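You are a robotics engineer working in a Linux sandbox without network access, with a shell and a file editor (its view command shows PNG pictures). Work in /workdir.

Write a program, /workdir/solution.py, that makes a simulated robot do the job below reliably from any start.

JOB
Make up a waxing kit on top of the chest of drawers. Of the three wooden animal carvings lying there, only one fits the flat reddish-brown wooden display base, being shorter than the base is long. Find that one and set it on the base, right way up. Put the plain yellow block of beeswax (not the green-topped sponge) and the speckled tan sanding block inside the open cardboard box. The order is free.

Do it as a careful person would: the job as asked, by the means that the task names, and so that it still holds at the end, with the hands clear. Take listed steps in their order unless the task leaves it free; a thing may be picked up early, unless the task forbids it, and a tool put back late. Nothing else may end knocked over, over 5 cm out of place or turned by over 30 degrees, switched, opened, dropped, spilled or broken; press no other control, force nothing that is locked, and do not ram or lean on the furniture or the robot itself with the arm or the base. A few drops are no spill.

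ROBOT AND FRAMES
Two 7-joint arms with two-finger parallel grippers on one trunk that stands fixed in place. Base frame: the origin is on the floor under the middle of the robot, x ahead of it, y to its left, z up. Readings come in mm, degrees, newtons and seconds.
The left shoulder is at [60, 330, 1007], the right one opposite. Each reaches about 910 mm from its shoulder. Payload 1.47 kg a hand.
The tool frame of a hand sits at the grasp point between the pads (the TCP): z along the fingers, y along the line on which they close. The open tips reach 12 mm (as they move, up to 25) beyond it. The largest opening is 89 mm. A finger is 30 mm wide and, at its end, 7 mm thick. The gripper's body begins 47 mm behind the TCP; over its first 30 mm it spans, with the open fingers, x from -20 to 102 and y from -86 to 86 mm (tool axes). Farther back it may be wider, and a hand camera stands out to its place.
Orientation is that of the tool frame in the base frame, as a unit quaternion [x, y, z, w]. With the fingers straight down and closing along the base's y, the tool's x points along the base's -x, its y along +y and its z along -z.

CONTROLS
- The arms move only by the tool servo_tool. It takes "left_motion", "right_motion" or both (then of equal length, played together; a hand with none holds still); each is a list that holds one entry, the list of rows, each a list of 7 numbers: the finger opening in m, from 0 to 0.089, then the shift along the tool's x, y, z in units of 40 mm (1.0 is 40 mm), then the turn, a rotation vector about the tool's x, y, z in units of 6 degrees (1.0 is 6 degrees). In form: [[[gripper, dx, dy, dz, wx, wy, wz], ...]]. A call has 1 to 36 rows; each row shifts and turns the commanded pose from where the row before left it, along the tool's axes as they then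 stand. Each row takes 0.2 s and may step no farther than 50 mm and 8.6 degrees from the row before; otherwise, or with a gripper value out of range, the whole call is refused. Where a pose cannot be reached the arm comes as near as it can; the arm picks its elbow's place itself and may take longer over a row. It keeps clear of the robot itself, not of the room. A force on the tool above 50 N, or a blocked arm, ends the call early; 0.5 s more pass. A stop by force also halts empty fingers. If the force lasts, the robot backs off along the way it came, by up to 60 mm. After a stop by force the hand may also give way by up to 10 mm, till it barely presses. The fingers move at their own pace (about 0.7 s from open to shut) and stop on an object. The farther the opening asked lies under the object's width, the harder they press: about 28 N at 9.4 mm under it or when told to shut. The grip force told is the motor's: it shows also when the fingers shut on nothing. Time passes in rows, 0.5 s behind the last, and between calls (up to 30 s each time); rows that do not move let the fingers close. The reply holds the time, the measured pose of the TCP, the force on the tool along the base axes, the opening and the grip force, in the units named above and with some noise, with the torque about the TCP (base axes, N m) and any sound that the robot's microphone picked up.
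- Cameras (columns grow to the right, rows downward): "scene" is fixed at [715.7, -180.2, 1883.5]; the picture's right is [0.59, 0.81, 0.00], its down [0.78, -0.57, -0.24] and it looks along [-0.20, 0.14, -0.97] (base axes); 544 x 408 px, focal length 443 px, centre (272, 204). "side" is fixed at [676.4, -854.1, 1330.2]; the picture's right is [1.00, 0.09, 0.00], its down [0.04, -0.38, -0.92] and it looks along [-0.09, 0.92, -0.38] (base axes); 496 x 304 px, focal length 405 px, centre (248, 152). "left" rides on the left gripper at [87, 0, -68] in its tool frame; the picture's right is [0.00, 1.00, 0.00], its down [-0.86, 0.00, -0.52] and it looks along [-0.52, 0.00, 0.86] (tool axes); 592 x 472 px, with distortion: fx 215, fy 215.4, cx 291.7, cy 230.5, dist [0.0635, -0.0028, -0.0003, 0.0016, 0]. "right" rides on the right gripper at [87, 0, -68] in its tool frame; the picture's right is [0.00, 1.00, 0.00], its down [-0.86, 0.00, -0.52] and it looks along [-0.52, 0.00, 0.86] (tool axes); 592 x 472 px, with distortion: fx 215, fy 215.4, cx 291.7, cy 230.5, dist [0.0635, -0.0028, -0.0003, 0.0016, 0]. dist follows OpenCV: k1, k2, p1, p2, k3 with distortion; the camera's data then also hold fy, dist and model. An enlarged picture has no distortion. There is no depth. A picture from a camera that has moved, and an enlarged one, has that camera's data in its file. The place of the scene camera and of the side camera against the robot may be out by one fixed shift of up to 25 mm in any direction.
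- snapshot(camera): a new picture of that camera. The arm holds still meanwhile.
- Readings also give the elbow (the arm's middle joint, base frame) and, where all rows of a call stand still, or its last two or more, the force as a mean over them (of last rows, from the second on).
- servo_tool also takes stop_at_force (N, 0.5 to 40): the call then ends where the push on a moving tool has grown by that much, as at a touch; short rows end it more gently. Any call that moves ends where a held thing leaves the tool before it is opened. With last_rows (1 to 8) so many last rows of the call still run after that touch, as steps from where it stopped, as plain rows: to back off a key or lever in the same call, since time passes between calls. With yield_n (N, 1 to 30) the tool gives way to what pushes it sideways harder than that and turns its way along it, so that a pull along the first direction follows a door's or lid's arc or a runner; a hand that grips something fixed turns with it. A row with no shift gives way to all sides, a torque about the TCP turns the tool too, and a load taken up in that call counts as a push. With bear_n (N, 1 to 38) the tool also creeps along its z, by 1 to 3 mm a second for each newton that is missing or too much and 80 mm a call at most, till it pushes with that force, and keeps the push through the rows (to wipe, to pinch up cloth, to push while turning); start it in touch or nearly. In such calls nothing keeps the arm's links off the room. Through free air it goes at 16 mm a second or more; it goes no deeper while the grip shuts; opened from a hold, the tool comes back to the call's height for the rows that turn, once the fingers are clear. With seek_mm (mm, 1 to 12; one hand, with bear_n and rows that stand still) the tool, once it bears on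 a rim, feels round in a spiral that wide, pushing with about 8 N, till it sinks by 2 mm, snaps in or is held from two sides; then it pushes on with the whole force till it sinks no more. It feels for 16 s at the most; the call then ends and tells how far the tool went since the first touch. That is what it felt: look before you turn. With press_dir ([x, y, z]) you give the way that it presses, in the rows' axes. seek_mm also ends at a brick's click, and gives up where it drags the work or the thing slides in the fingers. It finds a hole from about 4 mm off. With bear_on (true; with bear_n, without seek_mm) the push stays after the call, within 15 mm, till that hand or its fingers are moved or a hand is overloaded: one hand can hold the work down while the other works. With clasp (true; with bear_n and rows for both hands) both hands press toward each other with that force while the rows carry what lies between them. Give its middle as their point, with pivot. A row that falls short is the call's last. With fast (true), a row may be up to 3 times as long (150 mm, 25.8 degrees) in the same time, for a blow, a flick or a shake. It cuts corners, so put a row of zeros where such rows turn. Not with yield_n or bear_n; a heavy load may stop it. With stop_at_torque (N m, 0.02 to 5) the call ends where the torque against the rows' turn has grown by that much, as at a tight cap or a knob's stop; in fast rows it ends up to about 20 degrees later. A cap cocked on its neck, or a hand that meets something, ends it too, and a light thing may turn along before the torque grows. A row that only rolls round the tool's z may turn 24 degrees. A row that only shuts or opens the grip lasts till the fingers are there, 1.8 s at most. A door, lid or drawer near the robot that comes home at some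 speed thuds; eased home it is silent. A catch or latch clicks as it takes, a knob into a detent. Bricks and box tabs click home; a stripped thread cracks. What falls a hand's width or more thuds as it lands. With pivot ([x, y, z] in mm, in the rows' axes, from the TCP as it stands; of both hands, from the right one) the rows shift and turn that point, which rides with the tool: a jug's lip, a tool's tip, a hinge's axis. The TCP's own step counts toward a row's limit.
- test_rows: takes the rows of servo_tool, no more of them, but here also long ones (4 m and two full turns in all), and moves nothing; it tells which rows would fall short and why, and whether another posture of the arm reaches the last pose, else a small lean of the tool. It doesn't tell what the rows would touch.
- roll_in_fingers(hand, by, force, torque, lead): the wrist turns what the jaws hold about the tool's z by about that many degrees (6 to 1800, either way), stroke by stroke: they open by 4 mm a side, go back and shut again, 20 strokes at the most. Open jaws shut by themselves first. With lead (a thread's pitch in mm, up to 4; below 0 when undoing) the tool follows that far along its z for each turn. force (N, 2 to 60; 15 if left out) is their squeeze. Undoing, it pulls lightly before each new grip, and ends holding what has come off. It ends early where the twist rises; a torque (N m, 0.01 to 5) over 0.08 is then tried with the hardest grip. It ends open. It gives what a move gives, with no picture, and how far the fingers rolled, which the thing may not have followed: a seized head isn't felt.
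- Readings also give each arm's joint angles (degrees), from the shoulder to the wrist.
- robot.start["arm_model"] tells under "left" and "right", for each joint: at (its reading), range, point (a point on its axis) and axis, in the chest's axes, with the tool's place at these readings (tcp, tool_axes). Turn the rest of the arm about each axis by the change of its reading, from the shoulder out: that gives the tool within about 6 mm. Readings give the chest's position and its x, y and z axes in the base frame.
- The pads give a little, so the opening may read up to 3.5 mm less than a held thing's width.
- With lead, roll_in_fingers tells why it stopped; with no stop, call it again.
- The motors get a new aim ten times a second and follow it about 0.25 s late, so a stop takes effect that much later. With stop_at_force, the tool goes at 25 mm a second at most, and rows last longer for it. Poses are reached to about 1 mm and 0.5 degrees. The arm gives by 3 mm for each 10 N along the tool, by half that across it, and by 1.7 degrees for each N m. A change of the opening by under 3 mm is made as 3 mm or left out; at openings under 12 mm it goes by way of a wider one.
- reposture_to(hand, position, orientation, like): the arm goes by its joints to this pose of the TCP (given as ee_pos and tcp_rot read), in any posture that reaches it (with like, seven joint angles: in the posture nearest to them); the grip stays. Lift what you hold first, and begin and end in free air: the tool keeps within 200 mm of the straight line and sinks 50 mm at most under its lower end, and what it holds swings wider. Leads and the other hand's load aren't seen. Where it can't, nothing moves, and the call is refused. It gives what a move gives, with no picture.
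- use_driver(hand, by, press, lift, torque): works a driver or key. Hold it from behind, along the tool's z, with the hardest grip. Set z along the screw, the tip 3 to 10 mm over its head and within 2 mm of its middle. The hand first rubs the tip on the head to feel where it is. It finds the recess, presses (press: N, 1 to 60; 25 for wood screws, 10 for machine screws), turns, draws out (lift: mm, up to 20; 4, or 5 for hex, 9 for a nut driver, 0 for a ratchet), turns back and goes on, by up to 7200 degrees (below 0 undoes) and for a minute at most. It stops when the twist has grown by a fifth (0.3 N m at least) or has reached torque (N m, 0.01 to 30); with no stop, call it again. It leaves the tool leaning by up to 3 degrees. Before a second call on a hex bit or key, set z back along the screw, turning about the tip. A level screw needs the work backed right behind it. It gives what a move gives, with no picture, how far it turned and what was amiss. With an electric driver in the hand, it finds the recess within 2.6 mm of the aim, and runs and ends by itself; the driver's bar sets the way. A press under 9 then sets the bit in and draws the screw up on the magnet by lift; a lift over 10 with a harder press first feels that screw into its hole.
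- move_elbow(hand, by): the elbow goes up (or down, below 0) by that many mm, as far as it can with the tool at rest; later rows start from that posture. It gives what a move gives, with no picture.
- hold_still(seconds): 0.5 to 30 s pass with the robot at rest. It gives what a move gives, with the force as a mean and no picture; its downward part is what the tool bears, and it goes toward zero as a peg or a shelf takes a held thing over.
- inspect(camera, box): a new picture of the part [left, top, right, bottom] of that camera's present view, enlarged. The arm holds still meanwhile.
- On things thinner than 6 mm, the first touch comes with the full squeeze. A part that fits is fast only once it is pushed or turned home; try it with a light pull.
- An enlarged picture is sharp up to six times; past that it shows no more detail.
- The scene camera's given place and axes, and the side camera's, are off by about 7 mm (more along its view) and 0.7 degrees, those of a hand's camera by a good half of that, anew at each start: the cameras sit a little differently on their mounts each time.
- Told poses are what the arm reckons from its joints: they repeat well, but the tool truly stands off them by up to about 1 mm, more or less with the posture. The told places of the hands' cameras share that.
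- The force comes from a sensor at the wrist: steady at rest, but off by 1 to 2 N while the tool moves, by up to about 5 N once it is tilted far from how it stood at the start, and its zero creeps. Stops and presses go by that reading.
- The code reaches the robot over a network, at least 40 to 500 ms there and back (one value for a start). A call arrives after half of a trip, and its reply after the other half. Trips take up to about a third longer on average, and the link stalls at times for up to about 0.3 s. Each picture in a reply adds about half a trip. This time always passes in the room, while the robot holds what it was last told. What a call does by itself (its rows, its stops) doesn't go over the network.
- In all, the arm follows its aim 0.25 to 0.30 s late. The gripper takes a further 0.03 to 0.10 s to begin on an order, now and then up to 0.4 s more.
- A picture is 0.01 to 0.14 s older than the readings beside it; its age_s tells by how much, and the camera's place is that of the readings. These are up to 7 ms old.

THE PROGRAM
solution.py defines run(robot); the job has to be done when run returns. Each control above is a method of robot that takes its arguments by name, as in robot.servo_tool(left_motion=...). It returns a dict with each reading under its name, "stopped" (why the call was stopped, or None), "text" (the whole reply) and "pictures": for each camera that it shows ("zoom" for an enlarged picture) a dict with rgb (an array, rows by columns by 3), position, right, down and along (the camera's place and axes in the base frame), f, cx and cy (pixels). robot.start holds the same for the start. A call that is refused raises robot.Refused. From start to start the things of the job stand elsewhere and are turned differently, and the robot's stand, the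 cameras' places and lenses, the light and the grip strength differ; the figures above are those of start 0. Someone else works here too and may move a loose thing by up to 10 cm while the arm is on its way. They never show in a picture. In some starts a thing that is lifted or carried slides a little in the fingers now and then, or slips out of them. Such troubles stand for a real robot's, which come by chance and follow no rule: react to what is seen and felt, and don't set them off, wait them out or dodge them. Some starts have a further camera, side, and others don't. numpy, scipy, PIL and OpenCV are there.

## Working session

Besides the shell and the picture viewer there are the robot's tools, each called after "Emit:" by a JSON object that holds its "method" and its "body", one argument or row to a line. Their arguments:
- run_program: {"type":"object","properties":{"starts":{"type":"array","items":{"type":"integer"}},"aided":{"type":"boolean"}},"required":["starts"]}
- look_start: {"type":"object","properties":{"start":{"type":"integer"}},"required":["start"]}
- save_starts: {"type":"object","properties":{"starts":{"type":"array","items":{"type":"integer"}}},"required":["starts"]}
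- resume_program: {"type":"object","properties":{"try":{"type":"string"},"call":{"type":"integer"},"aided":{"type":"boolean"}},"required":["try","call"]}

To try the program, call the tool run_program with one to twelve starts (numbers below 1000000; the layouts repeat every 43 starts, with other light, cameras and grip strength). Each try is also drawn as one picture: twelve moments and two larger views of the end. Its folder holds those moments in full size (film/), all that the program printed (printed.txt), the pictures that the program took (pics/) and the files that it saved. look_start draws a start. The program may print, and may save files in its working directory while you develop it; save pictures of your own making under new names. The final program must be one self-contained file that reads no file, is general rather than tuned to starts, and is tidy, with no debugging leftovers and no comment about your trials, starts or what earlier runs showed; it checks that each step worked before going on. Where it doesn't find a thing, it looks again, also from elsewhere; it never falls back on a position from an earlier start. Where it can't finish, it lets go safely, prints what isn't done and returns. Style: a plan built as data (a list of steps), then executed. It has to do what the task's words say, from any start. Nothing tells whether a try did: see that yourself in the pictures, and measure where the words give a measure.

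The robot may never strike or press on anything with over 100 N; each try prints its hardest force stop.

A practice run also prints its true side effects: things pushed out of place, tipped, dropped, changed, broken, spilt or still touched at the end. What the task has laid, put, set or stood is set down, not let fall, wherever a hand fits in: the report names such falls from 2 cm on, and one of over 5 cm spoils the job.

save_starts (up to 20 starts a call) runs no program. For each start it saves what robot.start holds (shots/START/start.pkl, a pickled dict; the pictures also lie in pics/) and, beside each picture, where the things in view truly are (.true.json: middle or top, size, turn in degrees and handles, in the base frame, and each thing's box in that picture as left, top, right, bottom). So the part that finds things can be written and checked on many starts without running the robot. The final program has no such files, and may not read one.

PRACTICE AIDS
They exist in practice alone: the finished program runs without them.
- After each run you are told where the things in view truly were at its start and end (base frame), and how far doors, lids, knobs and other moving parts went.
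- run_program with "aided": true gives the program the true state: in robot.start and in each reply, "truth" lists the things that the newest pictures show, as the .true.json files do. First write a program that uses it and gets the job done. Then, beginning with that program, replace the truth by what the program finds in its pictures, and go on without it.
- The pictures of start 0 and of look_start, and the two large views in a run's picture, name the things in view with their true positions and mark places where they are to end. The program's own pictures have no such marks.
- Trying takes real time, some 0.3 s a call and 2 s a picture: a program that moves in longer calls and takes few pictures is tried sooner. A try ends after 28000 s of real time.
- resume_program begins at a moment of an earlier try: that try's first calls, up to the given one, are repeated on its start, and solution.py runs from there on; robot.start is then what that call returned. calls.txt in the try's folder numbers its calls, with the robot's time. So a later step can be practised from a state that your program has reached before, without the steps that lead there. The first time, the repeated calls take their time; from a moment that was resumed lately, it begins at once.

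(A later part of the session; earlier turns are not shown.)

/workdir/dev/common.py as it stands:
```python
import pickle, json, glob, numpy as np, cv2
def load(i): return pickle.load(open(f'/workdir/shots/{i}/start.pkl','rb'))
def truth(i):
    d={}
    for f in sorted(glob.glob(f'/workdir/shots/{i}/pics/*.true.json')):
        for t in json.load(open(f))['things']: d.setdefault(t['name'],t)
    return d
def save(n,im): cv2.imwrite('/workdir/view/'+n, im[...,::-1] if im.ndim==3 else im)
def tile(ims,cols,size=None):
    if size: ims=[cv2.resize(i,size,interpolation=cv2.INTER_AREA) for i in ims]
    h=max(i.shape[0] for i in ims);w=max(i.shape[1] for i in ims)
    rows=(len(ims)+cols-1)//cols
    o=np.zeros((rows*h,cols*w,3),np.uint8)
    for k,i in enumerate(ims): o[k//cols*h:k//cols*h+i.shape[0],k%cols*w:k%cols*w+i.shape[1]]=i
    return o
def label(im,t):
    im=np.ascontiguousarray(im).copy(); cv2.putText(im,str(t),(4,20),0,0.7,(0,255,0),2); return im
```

View /workdir/view/scene36.png

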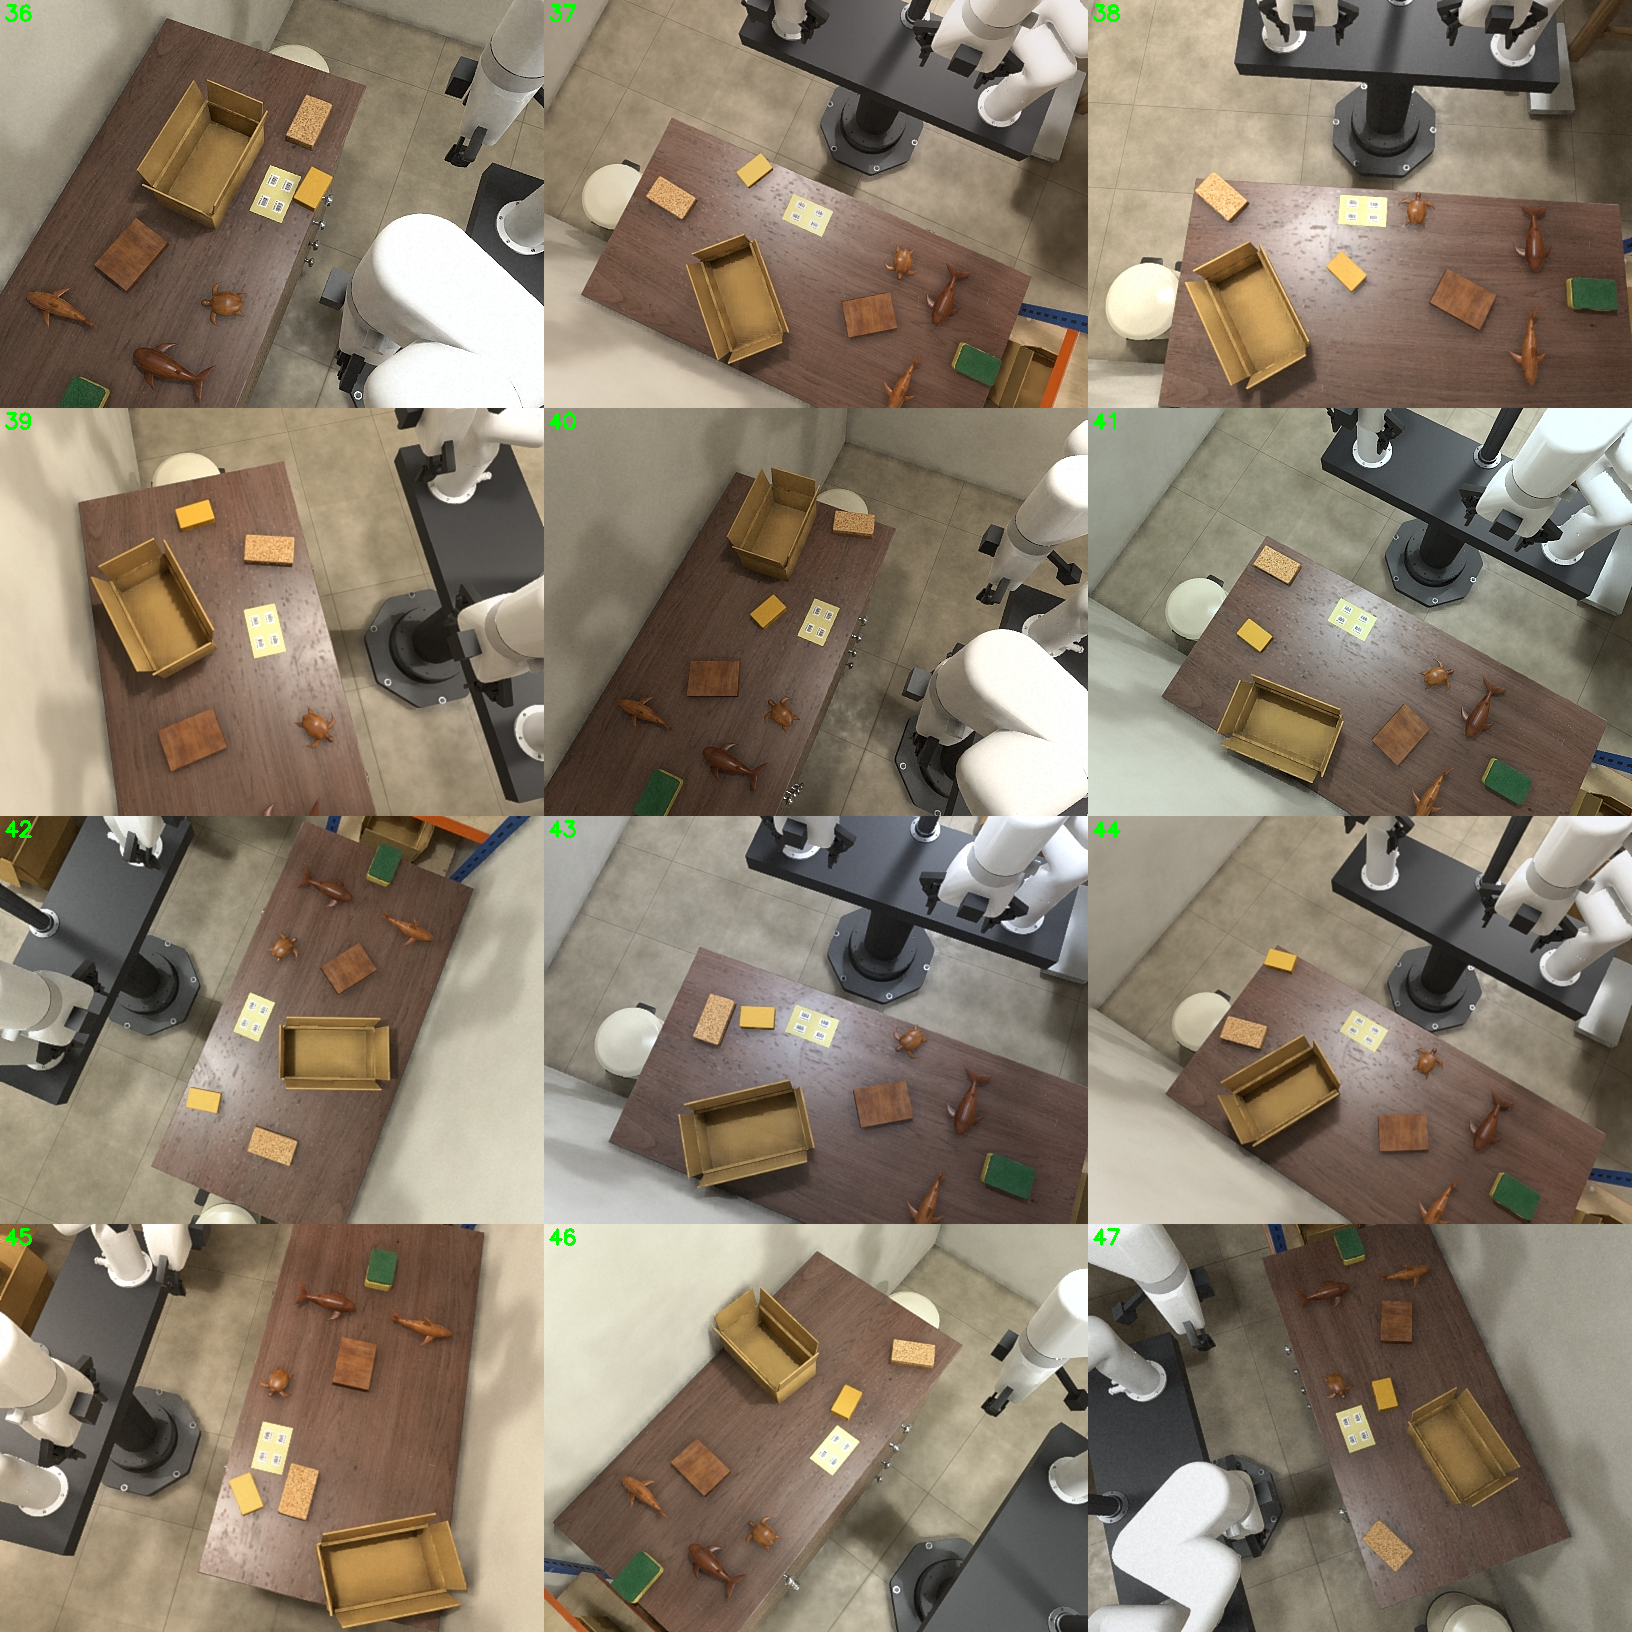

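```bash
cd /workdir/dev; cat > lib0.py <<'E'
import numpy as np, cv2, time, os
from scipy.spatial.transform import Rotation as Rot
def tool(yaw=0., tilt=0.):
    """camera side (tool x) points to azimuth yaw; tilt>0 raises the camera side"""
    return (Rot.from_euler('z',yaw+180,degrees=True)*Rot.from_quat([0,1,0,0])*Rot.from_euler('y',tilt,degrees=True)).as_matrix()
class H:
    def __init__(s,robot): s.r=robot; s.last=robot.start; s.g={'left':88.,'right':88.}
    def pose(s,h): return np.array(s.last[h+'_ee_pos'],float), Rot.from_quat(s.last[h+'_tcp_rot']).as_matrix()
    def rows(s,h,way,step=40,turn=7):
        p,R=s.pose(h); rows=[]
        for q,Q in way:
            q=np.array(q,float); rv=Rot.from_matrix(R.T@Q).as_rotvec()
            n=int(max(1,np.ceil(np.linalg.norm(q-p)/step),np.ceil(np.degrees(np.linalg.norm(rv))/turn)))
            d=(q-p)/n
            for i in range(n):
                rows.append([s.g[h]/1000,*(R.T@d/40),*(np.degrees(rv)/n/6)]); R=R@Rot.from_rotvec(rv/n).as_matrix()
            p=q
        return [[float(v) for v in r] for r in rows]
    def go(s,h,p,R,step=40,**k):
        rows=s.rows(h,[(p,R)],step)
        for i in range(0,len(rows),36):
            s.last=s.r.servo_tool(**{h+'_motion':[rows[i:i+36]]},**k)
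            if s.last['stopped']: break
        q,Q=s.pose(h)
        print('go',h,np.round(p),'err',np.round(q-p,1),round(np.degrees(Rot.from_matrix(R.T@Q).magnitude()),1),s.last['stopped'],s.last[h+'_force'],s.last[h+'_joint angles'],'t',s.last['time_s'],list(s.last.get('pictures',{})))
        return s.last
    def grip(s,h,w):
        s.g[h]=w; s.last=s.r.servo_tool(**{h+'_motion':[[[w/1000,0,0,0,0,0,0]]]}); print('grip',w,s.last[h+'_grip_width'],s.last[h+'_grip_force']); return s.last
def project(c,P):
    d=np.asarray(P,float)-c['position']; z=d@c['along']
    return np.stack([c['cx']+c['f']*(d@c['right'])/z, c['cy']+c['f']*(d@c['down'])/z],-1)
E
cat > e1.py <<'E'
def run(robot):
    print(os.getcwd(), os.path.exists('/workdir/dev'), [a for a in dir(robot) if a[0]!='_'])
    h=H(robot)
    side=robot.start['pictures']['side']
    for x in (700,740,780,820,860):
        rows=h.rows('right',[([x,-330,1100],tool(180)),([x,-330,900],tool(180))],step=400,turn=90)
        r=robot.test_rows(right_motion=[rows]); print(x,{k:v for k,v in r.items() if k!='pictures'})
    def zoom():
        p,R=h.pose('right'); u,v=project(side,p-R[:,2]*80)
        r=robot.inspect(camera='side',box=[int(u-110),max(0,int(v-110)),int(u+110),int(v+110)]); print(r['text'][-300:], {k:v for k,v in r['pictures']['zoom'].items() if k!='rgb'}, r['pictures']['zoom']['rgb'].shape)
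    r=h.go('right',[620,-330,1100],tool(180)); print(r['text'])
    zoom()
    h.go('right',[620,-330,1100],tool(270))
    zoom()
    h.grip('right',62); zoom()
    h.grip('right',50); zoom()
    h.grip('right',88)
    h.go('right',[620,-330,1100],tool(360))
    zoom()
    r=robot.snapshot(camera='right'); print(r['text'])
    r=robot.inspect(camera='right',box=[150,100,450,340]);print({k:v for k,v in r['pictures']['zoom'].items() if k!='rgb'}, r['pictures']['zoom']['rgb'].shape)
E
cat lib0.py e1.py > ../solution.py
```

```text
(no output)
```

Emit:
{"method": "run_program", "body": {
  "starts": [0],
  "aided": true
}}

```text
start 0: the program ran to its end; ended at 14 s after 18 calls; force stops 0; side effects: none; picture: runs/004_start0/film.png
truly, at the start (base frame, mm): wooden turtle carving middle [541.0, 139.0, 872.0], turned -35.0 degrees; sanded display base middle [700.0, 126.0, 870.0], turned 31.0 degrees; beeswax block middle [618.0, -212.0, 872.0], turned -72.0 degrees; small mailer box top [854.0, -121.0, 863.0], turned 124.0 degrees; sanding block middle [658.0, -303.0, 875.0], turned 2.0 degrees; dolphin price label middle [572.0, -112.0, 861.0], turned -90.0 degrees; turtle price label middle [572.0, -62.0, 861.0], turned -90.0 degrees; pasteboard of price labels middle [588.0, -87.0, 861.0], turned 0.0 degrees; shark price label middle [604.0, -112.0, 861.0], turned -90.0 degrees; whale price label middle [604.0, -62.0, 861.0], turned -90.0 degrees
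truly, at the end (base frame, mm): wooden turtle carving middle [541.0, 139.0, 872.0], turned -35.0 degrees; sanded display base middle [700.0, 126.0, 870.0], turned 31.0 degrees; beeswax block middle [618.0, -212.0, 872.0], turned -72.0 degrees; small mailer box top [854.0, -121.0, 863.0], turned 124.0 degrees; sanding block middle [658.0, -303.0, 875.0], turned 2.0 degrees; small mailer box back long flap middle [796.0, -160.0, 973.0], turned to 100.0 degrees (shut 0.0, open 110.0); shark price label middle [604.0, -112.0, 861.0], turned -90.0 degrees; dolphin price label middle [572.0, -112.0, 861.0], turned -90.0 degrees; pasteboard of price labels middle [588.0, -87.0, 861.0], turned 0.0 degrees; small mailer box first short flap middle [918.0, -216.0, 969.0], turned to 98.0 degrees (shut 0.0, open 110.0); whale price label middle [604.0, -62.0, 861.0], turned -90.0 degrees; turtle price label middle [572.0, -62.0, 861.0], turned -90.0 degrees; small mailer box second short flap middle [789.0, -24.0, 968.0], turned to 102.0 degrees (shut 0.0, open 110.0); small mailer box middle [854.0, -121.0, 897.0], turned 124.0 degrees; small mailer box front long flap middle [914.0, -80.0, 973.0], turned to 104.0 degrees (shut 0.0, open 110.0)
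truly, parts that move: small mailer box back long flap turns from 0 (shut) to 110 (open) degrees: 100 at the start, 100 to 100 on the way, 100 at the end; small mailer box first short flap turns from 0 (shut) to 110 (open) degrees: 98 at the start, 98 to 98 on the way, 98 at the end; small mailer box second short flap turns from 0 (shut) to 110 (open) degrees: 102 at the start, 102 to 102 on the way, 102 at the end; small mailer box front long flap turns from 0 (shut) to 110 (open) degrees: 104 at the start, 104 to 104 on the way, 104 at the end
t_ee_pos: [619.8, -330.0, 1099.6]
right_tcp_rot: [0.002, 1.0, 0.001, -0.002]
right_force: [0.0, 0.3, 0.0]
right_wrist_torque: [-0.04, -0.01, -0.01]
right_grip_width: 88.8
right_grip_force: 0.1
right_joint angles: [133.2, -52.4, -82.2, 67.1, -56.2, 109.8, -150.7]
right_elbow: [253.9, -460.2, 1190.9]
right joints allow a turn about the tool's z of: [350.0, -30.0]
chest position: [0.0, -0.1, 1007.1]
chest axes: [[1.0, 0.0, 0.0], [0.0, 1.0, 0.0], [0.0, 0.0, 1.0]]
1.42 times; it has an f, cx and cy of its own {'position': array([ 676.4, -854.1, 1330.2]), 'right': array([0.9955, 0.0946, 0.    ]), 'down': array([ 0.0364, -0.3827, -0.9232]), 'along': array([-0.0874,  0.919 , -0.3844]), 'f': 576.0, 'cx': 255.1, 'cy': 215.9, 'age_s': 0.075} (304, 496, 3)
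go right [ 620 -330 1100] err [-0.4 -0.1 -0.5] 59.7 None [-0.1, -0.2, -0.1] [140.6, -70.1, -57.5, 66.0, -82.4, 126.8, -175.3] t 6.7 []
1.42 times; it has an f, cx and cy of its own {'position': array([ 676.4, -854.1, 1330.2]), 'right': array([0.9955, 0.0946, 0.    ]), 'down': array([ 0.0364, -0.3827, -0.9232]), 'along': array([-0.0874,  0.919 , -0.3844]), 'f': 576.0, 'cx': 256.5, 'cy': 215.9, 'age_s': 0.077} (304, 496, 3)
grip 62 61.9 0.1
1.42 times; it has an f, cx and cy of its own {'position': array([ 676.4, -854.1, 1330.2]), 'right': array([0.9955, 0.0946, 0.    ]), 'down': array([ 0.0364, -0.3827, -0.9232]), 'along': array([-0.0874,  0.919 , -0.3844]), 'f': 576.0, 'cx': 256.5, 'cy': 215.9, 'age_s': 0.11} (304, 496, 3)
grip 50 50.0 0.0
1.42 times; it has an f, cx and cy of its own {'position': array([ 676.4, -854.1, 1330.2]), 'right': array([0.9955, 0.0946, 0.    ]), 'down': array([ 0.0364, -0.3827, -0.9232]), 'along': array([-0.0874,  0.919 , -0.3844]), 'f': 576.0, 'cx': 256.5, 'cy': 215.9, 'age_s': 0.103} (304, 496, 3)
grip 88 88.0 0.1
go right [ 620 -330 1100] err [-0.3  0.4 -0.2] 149.1 None [0.3, -0.2, -0.4] [143.7, -74.1, -51.0, 65.9, -89.7, 131.6, -175.4] t 12.5 []
1.42 times; it has an f, cx and cy of its own {'position': array([ 676.4, -854.1, 1330.2]), 'right': array([0.9955, 0.0946, 0.    ]), 'down': array([ 0.0364, -0.3827, -0.9232]), 'along': array([-0.0874,  0.919 , -0.3844]), 'f': 576.0, 'cx': 256.5, 'cy': 215.9, 'age_s': 0.105} (304, 496, 3)
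taken
{'position': array([ 545. , -374.6, 1168.1]), 'right': array([-5.113e-01,  8.594e-01, -1.000e-04]), 'down': array([0.7359, 0.4379, 0.5165]), 'along': array([ 0.4438,  0.264 , -0.8563]), 'f': 435.6, 'cx': 281.3, 'cy': 258.0, 'age_s': 0.027} (476, 592, 3)
```

```bash
cd /workdir/runs/004_start0; ls . pics film; cat printed.txt | cut -c1-900; cat calls.txt | head -30
```

```text
.:
calls.txt
film
film.png
pics
printed.txt
solution.py

film:
00_0s.png
01_0s.png
02_7s.png
03_7s.png
04_7s.png
05_7s.png
06_13s.png
07_13s.png
08_13s.png
09_13s.png
10_14s.png
11_14s.png

pics:
000_left.json
000_left.png
000_right.json
000_right.png
000_scene.json
000_scene.png
000_side.json
000_side.png
007_zoom.json
007_zoom.png
010_zoom.json
010_zoom.png
012_zoom.json
012_zoom.png
014_zoom.json
014_zoom.png
018_zoom.json
018_zoom.png
019_right.json
019_right.png
020_zoom.json
020_zoom.png
/workdir/runs/004_start0 True ['Refused', 'start']
700 {'stopped': None, 'text': 'right hand would fall short: row 1 (row 1: joint 7 at its end (1 is at the shoulder); short by 14.0 mm and 0.0 degrees; another posture of the arm reaches the last pose)', 'right hand would fall short': 'row 1 (row 1: joint 7 at its end (1 is at the shoulder); short by 14.0 mm and 0.0 degrees; another posture of the arm reaches the last pose)', 'truth': [{'name': 'wooden turtle carving', 'centre': [541.0, 139.0, 872.0], 'size': [86.0, 89.0, 24.0], 'yaw': -35.0, 'tilt': 1, 'foot_top_z': [860.0, 884.0]}, {'name': 'sanded display base', 'centre': [700.0, 126.0, 870.0], 'size': [85.0, 120.0, 20.0], 'yaw': 31.0, 'tilt': 0, 'foot_top_z': [860.0, 880.0]}, {'name': 'beeswax block', 'centre': [618.0, -212.0, 872.0], 'size': [80.0, 50.0, 25.0], 'yaw': -72.0, 'tilt': 0, 'foot_top_z': [860.0, 885.0]}, {'name': 'small mailer box', 'top':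 [854.0, -121.0, 863.0], 'size': 
740 {'stopped': None, 'text': 'right hand would fall short: row 2, 3 (row 2: joint 7 at its end (1 is at the shoulder); short by 64.0 mm and 0.0 degrees; another posture of the arm reaches the last pose)', 'right hand would fall short': 'row 2, 3 (row 2: joint 7 at its end (1 is at the shoulder); short by 64.0 mm and 0.0 degrees; another posture of the arm reaches the last pose)', 'truth': [{'name': 'wooden turtle carving', 'centre': [541.0, 139.0, 872.0], 'size': [86.0, 89.0, 24.0], 'yaw': -35.0, 'tilt': 1, 'foot_top_z': [860.0, 884.0]}, {'name': 'sanded display base', 'centre': [700.0, 126.0, 870.0], 'size': [85.0, 120.0, 20.0], 'yaw': 31.0, 'tilt': 0, 'foot_top_z': [860.0, 880.0]}, {'name': 'beeswax block', 'centre': [618.0, -212.0, 872.0], 'size': [80.0, 50.0, 25.0], 'yaw': -72.0, 'tilt': 0, 'foot_top_z': [860.0, 885.0]}, {'name': 'small mailer box', 'top': [854.0, -121.0, 863.0], 's
780 {'stopped': None, 'text': 'right hand would fall short: row 2, 3 (row 2: joint 7 at its end (1 is at the shoulder); short by 112.0 mm and 0.0 degrees; no clear posture reaches the last pose from here; it does with the tool turned by [0.0, -15.0, 0.0] degrees about the base axes)', 'right hand would fall short': 'row 2, 3 (row 2: joint 7 at its end (1 is at the shoulder); short by 112.0 mm and 0.0 degrees; no clear posture reaches the last pose from here; it does with the tool turned by [0.0, -15.0, 0.0] degrees about the base axes)', 'truth': [{'name': 'wooden turtle carving', 'centre': [541.0, 139.0, 872.0], 'size': [86.0, 89.0, 24.0], 'yaw': -35.0, 'tilt': 1, 'foot_top_z': [860.0, 884.0]}, {'name': 'sanded display base', 'centre': [700.0, 126.0, 870.0], 'size': [85.0, 120.0, 20.0], 'yaw': 31.0, 'tilt': 0, 'foot_top_z': [860.0, 880.0]}, {'name': 'beeswax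 block', 'centre': [618.0, -2
820 {'stopped': None, 'text': 'right hand would fall short: row 2, 3 (row 2: joint 7 at its end (1 is at the shoulder); short by 158.0 mm and 0.0 degrees; no clear posture reaches the last pose from here; it does with the tool turned by [0.0, -30.0, 0.0] degrees about the base axes)', 'right hand would fall short': 'row 2, 3 (row 2: joint 7 at its end (1 is at the shoulder); short by 158.0 mm and 0.0 degrees; no clear posture reaches the last pose from here; it does with the tool turned by [0.0, -30.0, 0.0] degrees about the base axes)', 'truth': [{'name': 'wooden turtle carving', 'centre': [541.0, 139.0, 872.0], 'size': [86.0, 89.0, 24.0], 'yaw': -35.0, 'tilt': 1, 'foot_top_z': [860.0, 884.0]}, {'name': 'sanded display base', 'centre': [700.0, 126.0, 870.0], 'size': [85.0, 120.0, 20.0], 'yaw': 31.0, 'tilt': 0, 'foot_top_z': [860.0, 880.0]}, {'name': 'beeswax block', 'centre': [618.0, -2
860 {'stopped': None, 'text': 'right hand would fall short: row 2, 3 (row 2: joint 7 at its end (1 is at the shoulder); short by 202.0 mm and 0.0 degrees; no clear posture reaches the last pose from here)', 'right hand would fall short': 'row 2, 3 (row 2: joint 7 at its end (1 is at the shoulder); short by 202.0 mm and 0.0 degrees; no clear posture reaches the last pose from here)', 'truth': [{'name': 'wooden turtle carving', 'centre': [541.0, 139.0, 872.0], 'size': [86.0, 89.0, 24.0], 'yaw': -35.0, 'tilt': 1, 'foot_top_z': [860.0, 884.0]}, {'name': 'sanded display base', 'centre': [700.0, 126.0, 870.0], 'size': [85.0, 120.0, 20.0], 'yaw': 31.0, 'tilt': 0, 'foot_top_z': [860.0, 880.0]}, {'name': 'beeswax block', 'centre': [618.0, -212.0, 872.0], 'size': [80.0, 50.0, 25.0], 'yaw': -72.0, 'tilt': 0, 'foot_top_z': [860.0, 885.0]}, {'name': 'small mailer box', 'top':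 [854.0, -121.0, 863.0], 
go right [ 620 -330 1100] err [-0.2  0.  -0.4] 0.3 None [0.0, 0.3, 0.0] [133.2, -52.4, -82.2, 67.1, -56.2, 109.8, -150.7] t 4.2 []
time_s: 4.2
left_ee_pos: [373.0, 118.4, 1242.4]
left_tcp_rot: [0.001, 1.0, 0.0, 0.0]
left_force: [-0.2, -0.2, -0.1]
left_wrist_torque: [0.02, -0.04, 0.0]
left_grip_width: 88.8
left_grip_force: 0.1
left_joint angles: [47.1, -9.8, -10.7, 80.7, -1.9, 108.9, -144.2]
left_elbow: [68.0, 336.0, 1305.0]
right_ee_pos: [619.8, -330.0, 1099.6]
right_tcp_rot: [0.002, 1.0, 0.001, -0.002]
right_force: [0.0, 0.3, 0.0]
right_wrist_torque: [-0.04, -0.01, -0.01]
right_grip_width: 88.8
right_grip_force: 0.1
right_joint angles: [133.2, -52.4, -82.2, 67.1, -56.2, 109.8, -150.7]
right_elbow: [253.9, -460.2, 1190.9]
right joints allow a turn about the tool's z of: [350.0, -30.0]
chest position: [0.0, -0.1, 1007.1]
chest axes: [[1.0, 0.0, 0.0], [0.0, 1.0, 0.0], [0.0, 0.0, 1.0]]
1.42 times; it has an f, cx and cy of its own {'position': array([ 676.4, -854.1, 1330.2]), 'right': array([0.9955, 0.0946, 0.    ]), 'down': array([ 0.0364, -0.3827, -0.9232]), 'along': array([-0.0874,  0.919 , -0.3844]), 'f': 576.0, 'cx': 255.1, 'cy': 215.9, 'age_s': 0.075} (304, 496, 3)
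go right [ 620 -330 1100] err [-0.4 -0.1 -0.5] 59.7 None [-0.1, -0.2, -0.1] [140.6, -70.1, -57.5, 66.0, -82.4, 126.8, -175.3] t 6.7 []
1.42 times; it has an f, cx and cy of its own {'position': array([ 676.4, -854.1, 1330.2]), 'right': array([0.9955, 0.0946, 0.    ]), 'down': array([ 0.0364, -0.3827, -0.9232]), 'along': array([-0.0874,  0.919 , -0.3844]), 'f': 576.0, 'cx': 256.5, 'cy': 215.9, 'age_s': 0.077} (304, 496, 3)
grip 62 61.9 0.1
1.42 times; it has an f, cx and cy of its own {'position': array([ 676.4, -854.1, 1330.2]), 'right': array([0.9955, 0.0946, 0.    ]), 'down': array([ 0.0364, -0.3827, -0.9232]), 'along': array([-0.0874,  0.919 , -0.3844]), 'f': 576.0, 'cx': 256.5, 'cy': 215.9, 'age_s': 0.11} (304, 496, 3)
grip 50 50.0 0.0
1.42 times; it has an f, cx and cy of its own {'position': array([ 676.4, -854.1, 1330.2]), 'right': array([0.9955, 0.0946, 0.    ]), 'down': array([ 0.0364, -0.3827, -0.9232]), 'along': array([-0.0874,  0.919 , -0.3844]), 'f': 576.0, 'cx': 256.5, 'cy': 215.9, 'age_s': 0.103} (304, 496, 3)
grip 88 88.0 0.1
go right [ 620 -330 1100] err [-0.3  0.4 -0.2] 149.1 None [0.3, -0.2, -0.4] [143.7, -74.1, -51.0, 65.9, -89.7, 131.6, -175.4] t 12.5 []
1.42 times; it has an f, cx and cy of its own {'position': array([ 676.4, -854.1, 1330.2]), 'right': array([0.9955, 0.0946, 0.    ]), 'down': array([ 0.0364, -0.3827, -0.9232]), 'along': array([-0.0874,  0.919 , -0.3844]), 'f': 576.0, 'cx': 256.5, 'cy': 215.9, 'age_s': 0.105} (304, 496, 3)
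taken
{'position': array([ 545. , -374.6, 1168.1]), 'right': array([-5.113e-01,  8.594e-01, -1.000e-04]), 'down': array([0.7359, 0.4379, 0.5165]), 'along': array([ 0.4438,  0.264 , -0.8563]), 'f': 435.6, 'cx': 281.3, 'cy': 258.0, 'age_s': 0.027} (476, 592, 3)
1 0.1 s test_rows
2 0.4 s test_rows
3 0.6 s test_rows
4 0.8 s test_rows
5 1.0 s test_rows
6 4.2 s servo_tool
7 4.5 s inspect
8 6.7 s servo_tool
9 6.9 s inspect
10 8.4 s servo_tool
11 8.6 s inspect
12 9.9 s servo_tool
13 10.1 s inspect
14 11.6 s servo_tool
15 12.5 s servo_tool
16 12.8 s inspect
17 13.1 s snapshot
18 13.4 s inspect
```

View /workdir/runs/004_start0/film.png

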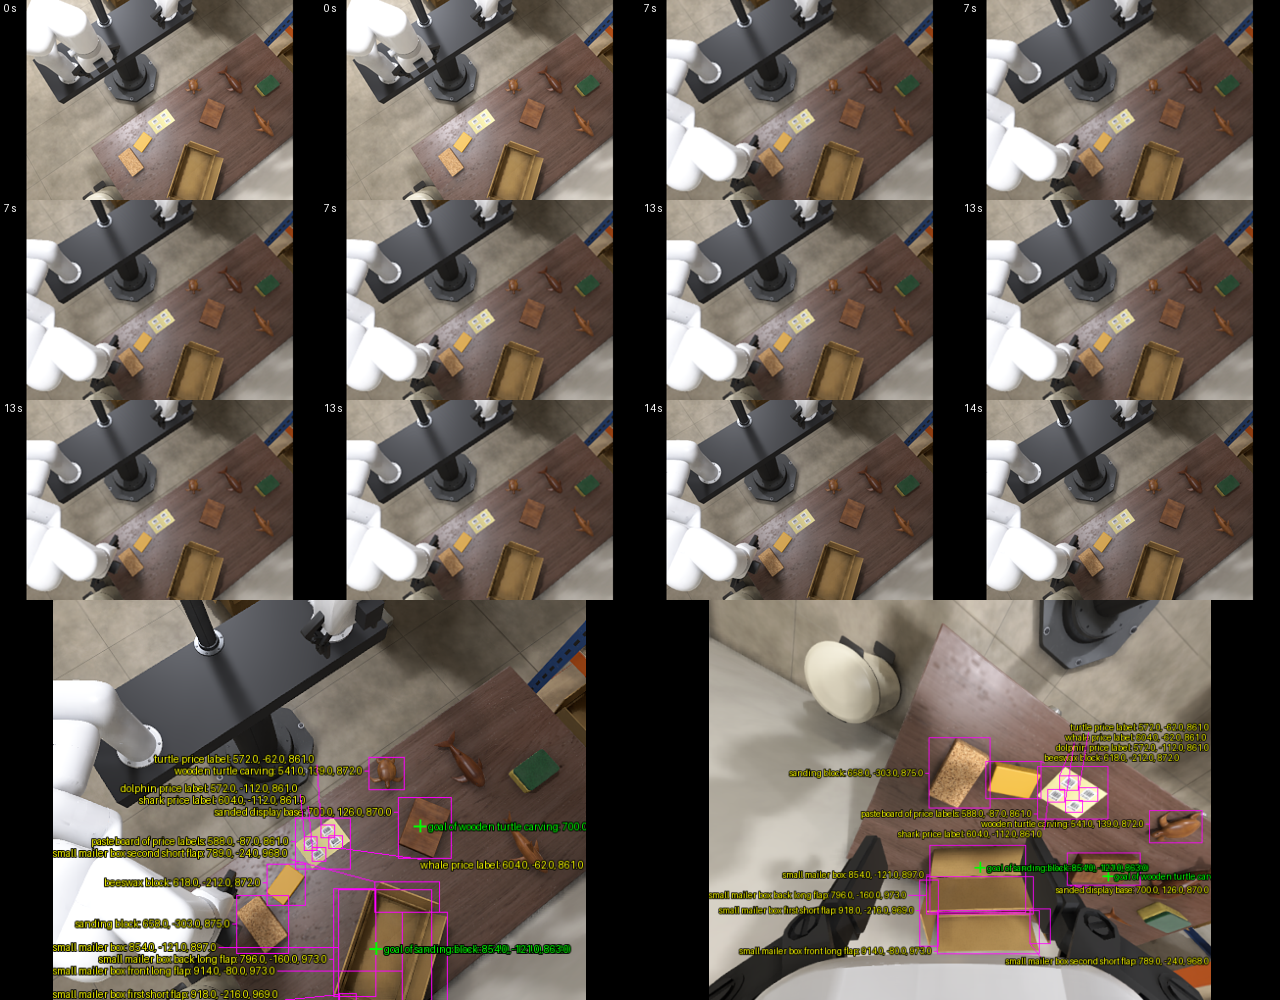

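```bash
cd /workdir/dev; python3 -c "
from common import *
d='/workdir/runs/004_start0/pics/'
save('g.png',tile([cv2.imread(d+n+'.png')[...,::-1] for n in ['007_zoom','010_zoom','012_zoom','014_zoom','019_right','020_zoom']],2))
"; cat ../runs/004_start0/pics/019_right.json
```

```text
{"position": [545.0, -374.6, 1168.1], "right": [-0.5113, 0.8594, -0.0001], "down": [0.7359, 0.4379, 0.5164], "along": [0.4438, 0.264, -0.8564], "f": 215.0, "cx": 291.7, "cy": 230.5, "fy": 215.4, "dist": [0.0635, -0.0028, -0.0003, 0.0016, 0], "model": "radial", "age_s": 0.04}
```

View /workdir/view/g.png

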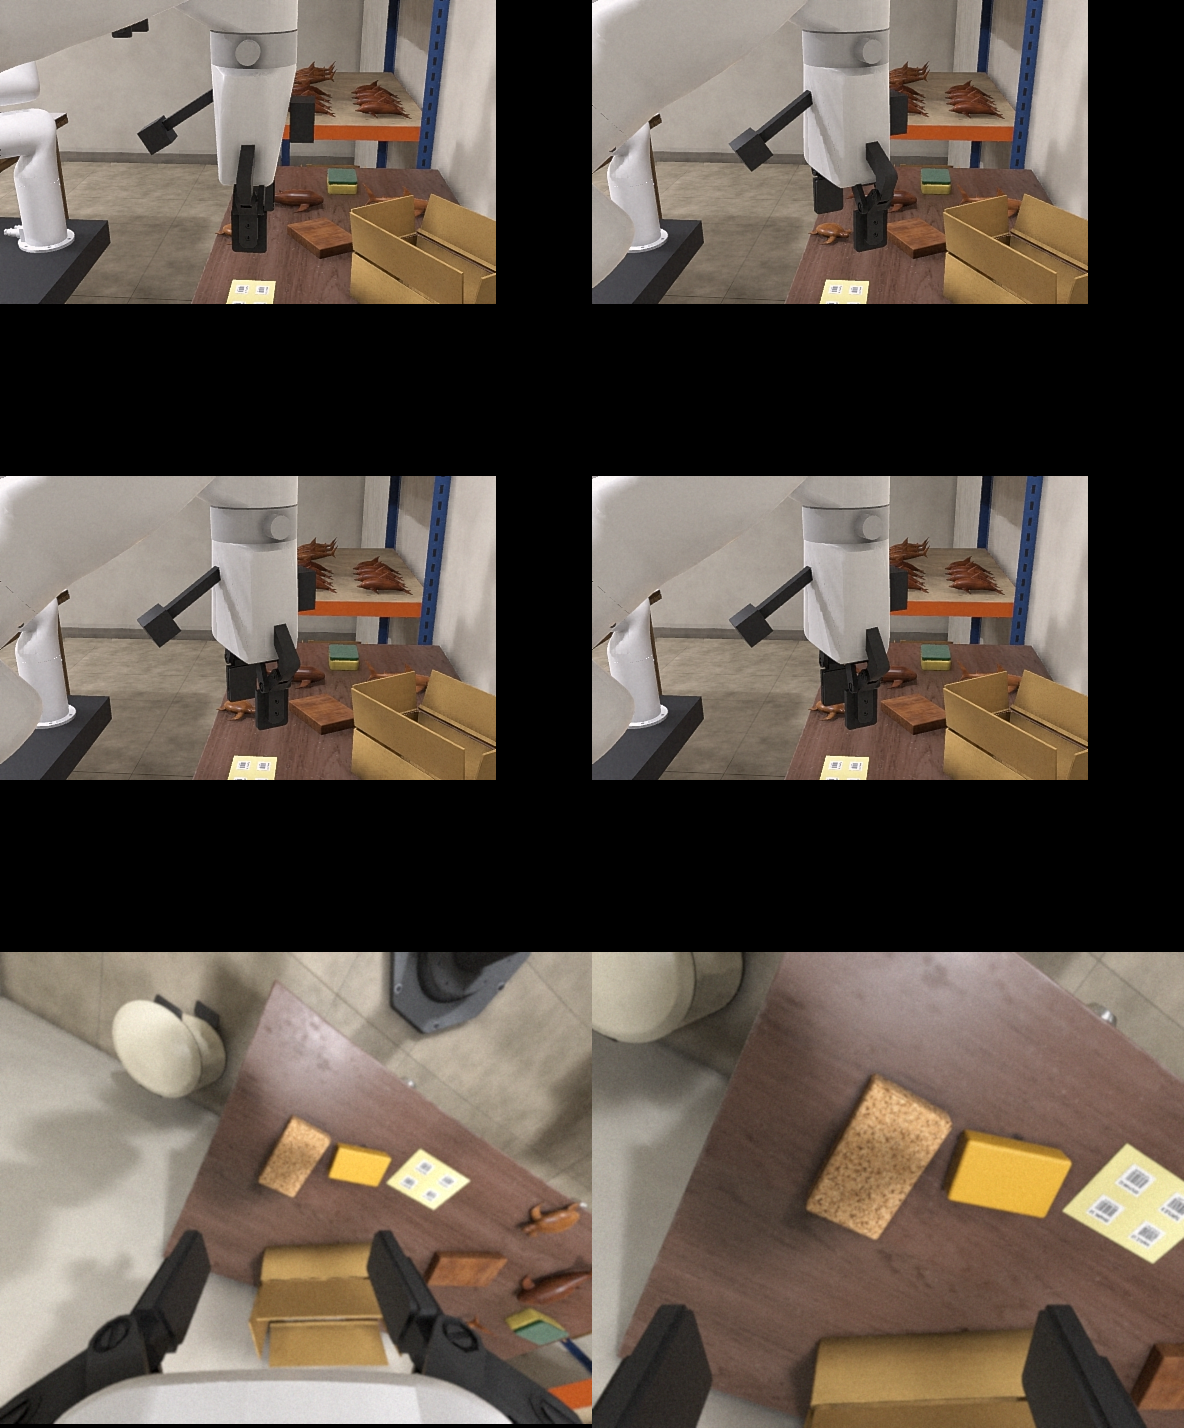

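```bash
cd /workdir/dev; cat > e2.py <<'E'
import pickle
def run(robot):
    h=H(robot)
    side=robot.start['pictures']['side']
    out=[]
    def zoom(tag):
        p,R=h.pose('right'); u,v=project(side,p-R[:,2]*90)
        r=robot.inspect(camera='side',box=[int(u-100),max(0,int(v-80)),int(u+100),int(v+80)])
        out.append((tag,p,R,r['pictures']['zoom']))
    p=np.array([620,-200,1030.])
    d=p+[0,0,70]-side['position']; d/=np.linalg.norm(d)
    z=np.array([0,0,-1.]); z-=d*(z@d); z/=np.linalg.norm(z)
    R1=np.stack([np.cross(d,z),d,z],1)
    R2=np.stack([d,np.cross(z,d),z],1)
    h.go('right',p,R1); zoom('xz88')
    h.go('right',p,R2); zoom('yz88')
    for w in (68,62,50,30,3):
        h.grip('right',w); zoom('yz%d'%w)
    h.go('right',p,np.stack([np.cross(-d,z),-d,z],1)); zoom('xz3')
    pickle.dump(out,open('geom.pkl','wb'))
    # push the box with shut fingers
    n=np.array([np.cos(np.radians(34)),np.sin(np.radians(34)),0]); c=np.array([854,-121,885.])
    R=tool(34,45)
    h.go('right',c-n*130+[0,0,150],R)
    h.go('right',c-n*130,R)
    for k in range(3):
        r=h.go('right',c-n*(80-30*k),R,stop_at_force=12)
        if r['stopped']: break
    h.go('right',c-n*130,R)
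    h.go('right',c-n*130+[0,0,150],R)
E
cat lib0.py e2.py > ../solution.py
```

```text
(no output)
```

Emit:
{"method": "run_program", "body": {
  "starts": [0],
  "aided": true
}}

```text
start 0: the program ran to its end; ended at 28 s after 21 calls; force stops 1, the hardest at 50 N; side effects: none; picture: runs/005_start0/film.png
truly, at the start (base frame, mm): wooden turtle carving middle [541.0, 139.0, 872.0], turned -35.0 degrees; sanded display base middle [700.0, 126.0, 870.0], turned 31.0 degrees; beeswax block middle [618.0, -212.0, 872.0], turned -72.0 degrees; small mailer box top [854.0, -121.0, 863.0], turned 124.0 degrees; sanding block middle [658.0, -303.0, 875.0], turned 2.0 degrees; dolphin price label middle [572.0, -112.0, 861.0], turned -90.0 degrees; turtle price label middle [572.0, -62.0, 861.0], turned -90.0 degrees; pasteboard of price labels middle [588.0, -87.0, 861.0], turned 0.0 degrees; shark price label middle [604.0, -112.0, 861.0], turned -90.0 degrees; whale price label middle [604.0, -62.0, 861.0], turned -90.0 degrees
truly, at the end (base frame, mm): wooden turtle carving middle [541.0, 139.0, 872.0], turned -35.0 degrees; sanded display base middle [700.0, 126.0, 870.0], turned 31.0 degrees; beeswax block middle [618.0, -212.0, 872.0], turned -72.0 degrees; small mailer box top [864.0, -115.0, 863.0], turned 124.0 degrees; sanding block middle [658.0, -303.0, 875.0], turned 2.0 degrees; small mailer box back long flap middle [808.0, -153.0, 974.0], turned to 94.7 degrees (shut 0.0, open 110.0); small mailer box first short flap middle [928.0, -210.0, 969.0], turned to 98.0 degrees (shut 0.0, open 110.0); small mailer box second short flap middle [798.0, -19.0, 968.0], turned to 102.0 degrees (shut 0.0, open 110.0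); small mailer box middle [864.0, -115.0, 897.0], turned 124.0 degrees; small mailer box front long flap middle [924.0, -75.0, 973.0], turned to 104.0 degrees (shut 0.0, open 110.0); shark price label middle [604.0, -112.0, 861.0], turned -90.0 degrees; pasteboard of price labels middle [588.0, -87.0, 861.0], turned 0.0 degrees; dolphin price label middle [572.0, -112.0, 861.0], turned -90.0 degrees; whale price label middle [604.0, -62.0, 861.0], turned -90.0 degrees; turtle price label middle [572.0, -62.0, 861.0], turned -90.0 degrees; top chest drawer middle [677.0, 80.0, 730.0], slid to 0.0 (shut 0.0, open 393.0)
truly, parts that move: small mailer box back long flap turns from 0 (shut) to 110 (open) degrees: 100 at the start, 94.7 to 100 on the way, 94.7 at the end; small mailer box second short flap turns from 0 (shut) to 110 (open) degrees: 102 at the start, 102 to 102 on the way, 102 at the end; small mailer box first short flap turns from 0 (shut) to 110 (open) degrees: 98 at the start, 98 to 98 on the way, 98 at the end; small mailer box front long flap turns from 0 (shut) to 110 (open) degrees: 104 at the start, 104 to 104 on the way, 104 at the end; top chest drawer slides from 0 (shut) to 393 (open) mm: 0 at the start, 0 to 0 on the way, 0 at the end
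go right [ 620. -200. 1030.] err [ 0.2 -0.3 -1.1] 0.3 None [0.4, -0.1, -0.7] [50.2, 28.7, -41.3, 76.9, -0.8, 83.4, -172.4] t 2.4 []
go right [ 620. -200. 1030.] err [-0.4 -0.3  1.2] 0.4 None [0.0, -0.2, -0.4] [60.4, 34.4, -58.4, 77.1, 9.8, 83.8, -89.3] t 6.0 []
grip 68 68.0 0.1
grip 62 61.9 0.0
grip 50 50.0 0.0
grip 30 30.0 0.0
grip 3 4.0 0.0
go right [ 620. -200. 1030.] err [-0.1 -0.3  0. ] 0.1 None [0.2, -0.3, -0.2] [66.9, 44.7, -75.1, 76.3, 23.8, 86.9, -7.4] t 17.1 []
go right [ 746. -194. 1035.] err [-0.2 -0.6 -0.7] 0.4 None [0.4, -0.8, 0.2] [48.0, 27.2, -49.0, 95.0, 67.0, 39.8, -68.2] t 20.2 []
go right [ 746. -194.  885.] err [-0.6  1.2  2.8] 0.3 stopped in row 4 (right hand): the force on the tool passed its limit at 50 N (the readings are from after the stop); the commanded pose is now the measured one [0.3, -0.5, 0.0] [41.6, 38.3, -39.4, 98.7, 90.5, 34.1, -90.7] t 22.1 []
go right [ 788. -166.  885.] err [-0.7 -1.3  2.3] 0.3 stopped in row 2 (right hand): the force on the tool changed by as much as was asked; the commanded pose now lies on the row's line, as far along as the tool got [1.7, -1.0, 2.9] [39.0, 46.2, -38.1, 86.9, 87.4, 34.7, -82.7] t 25.1 []
go right [ 746. -194.  885.] err [1.  2.7 2.3] 0.8 None [3.9, 1.1, 6.9] [40.5, 38.0, -37.5, 98.6, 91.5, 32.5, -92.0] t 26.3 []
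go right [ 746. -194. 1035.] err [ 0.3 -2.2 -5.1] 0.9 None [0.2, -0.7, 0.1] [46.8, 27.4, -47.9, 94.6, 65.8, 40.1, -67.7] t 28.0 []
```

```bash
cd /workdir/dev; cat > g.py <<'E'
from common import *
from lib0 import project
out=pickle.load(open('/workdir/runs/005_start0/geom.pkl','rb'))
ims=[]
for tag,p,R,c in out:
    if tag in('yz30','yz68'): continue
    a=R[:,0] if tag[0]=='x' else R[:,1]
    S=2.2
    u=np.arange(-120,120,1/S); v=np.arange(-200,45,1/S)
    P=p+u[None,:,None]*a+v[:,None,None]*R[:,2]
    m=project(c,P).astype(np.float32)
    im=cv2.remap(c['rgb'],m[...,0]-.5,m[...,1]-.5,cv2.INTER_CUBIC)
    im=(255*(im/255.)**0.6).astype(np.uint8)
    for x in range(-120,121,20):
        for z in range(-200,41,20):
            cv2.circle(im,(int((x+120)*S),int((z+200)*S)),1 if x and z else 2,(255,0,0) if x and z else (0,255,0),-1)
    ims.append(label(im,tag))
save('g.png',tile(ims,3))
E
python3 g.py
```

```text
(no output)
```

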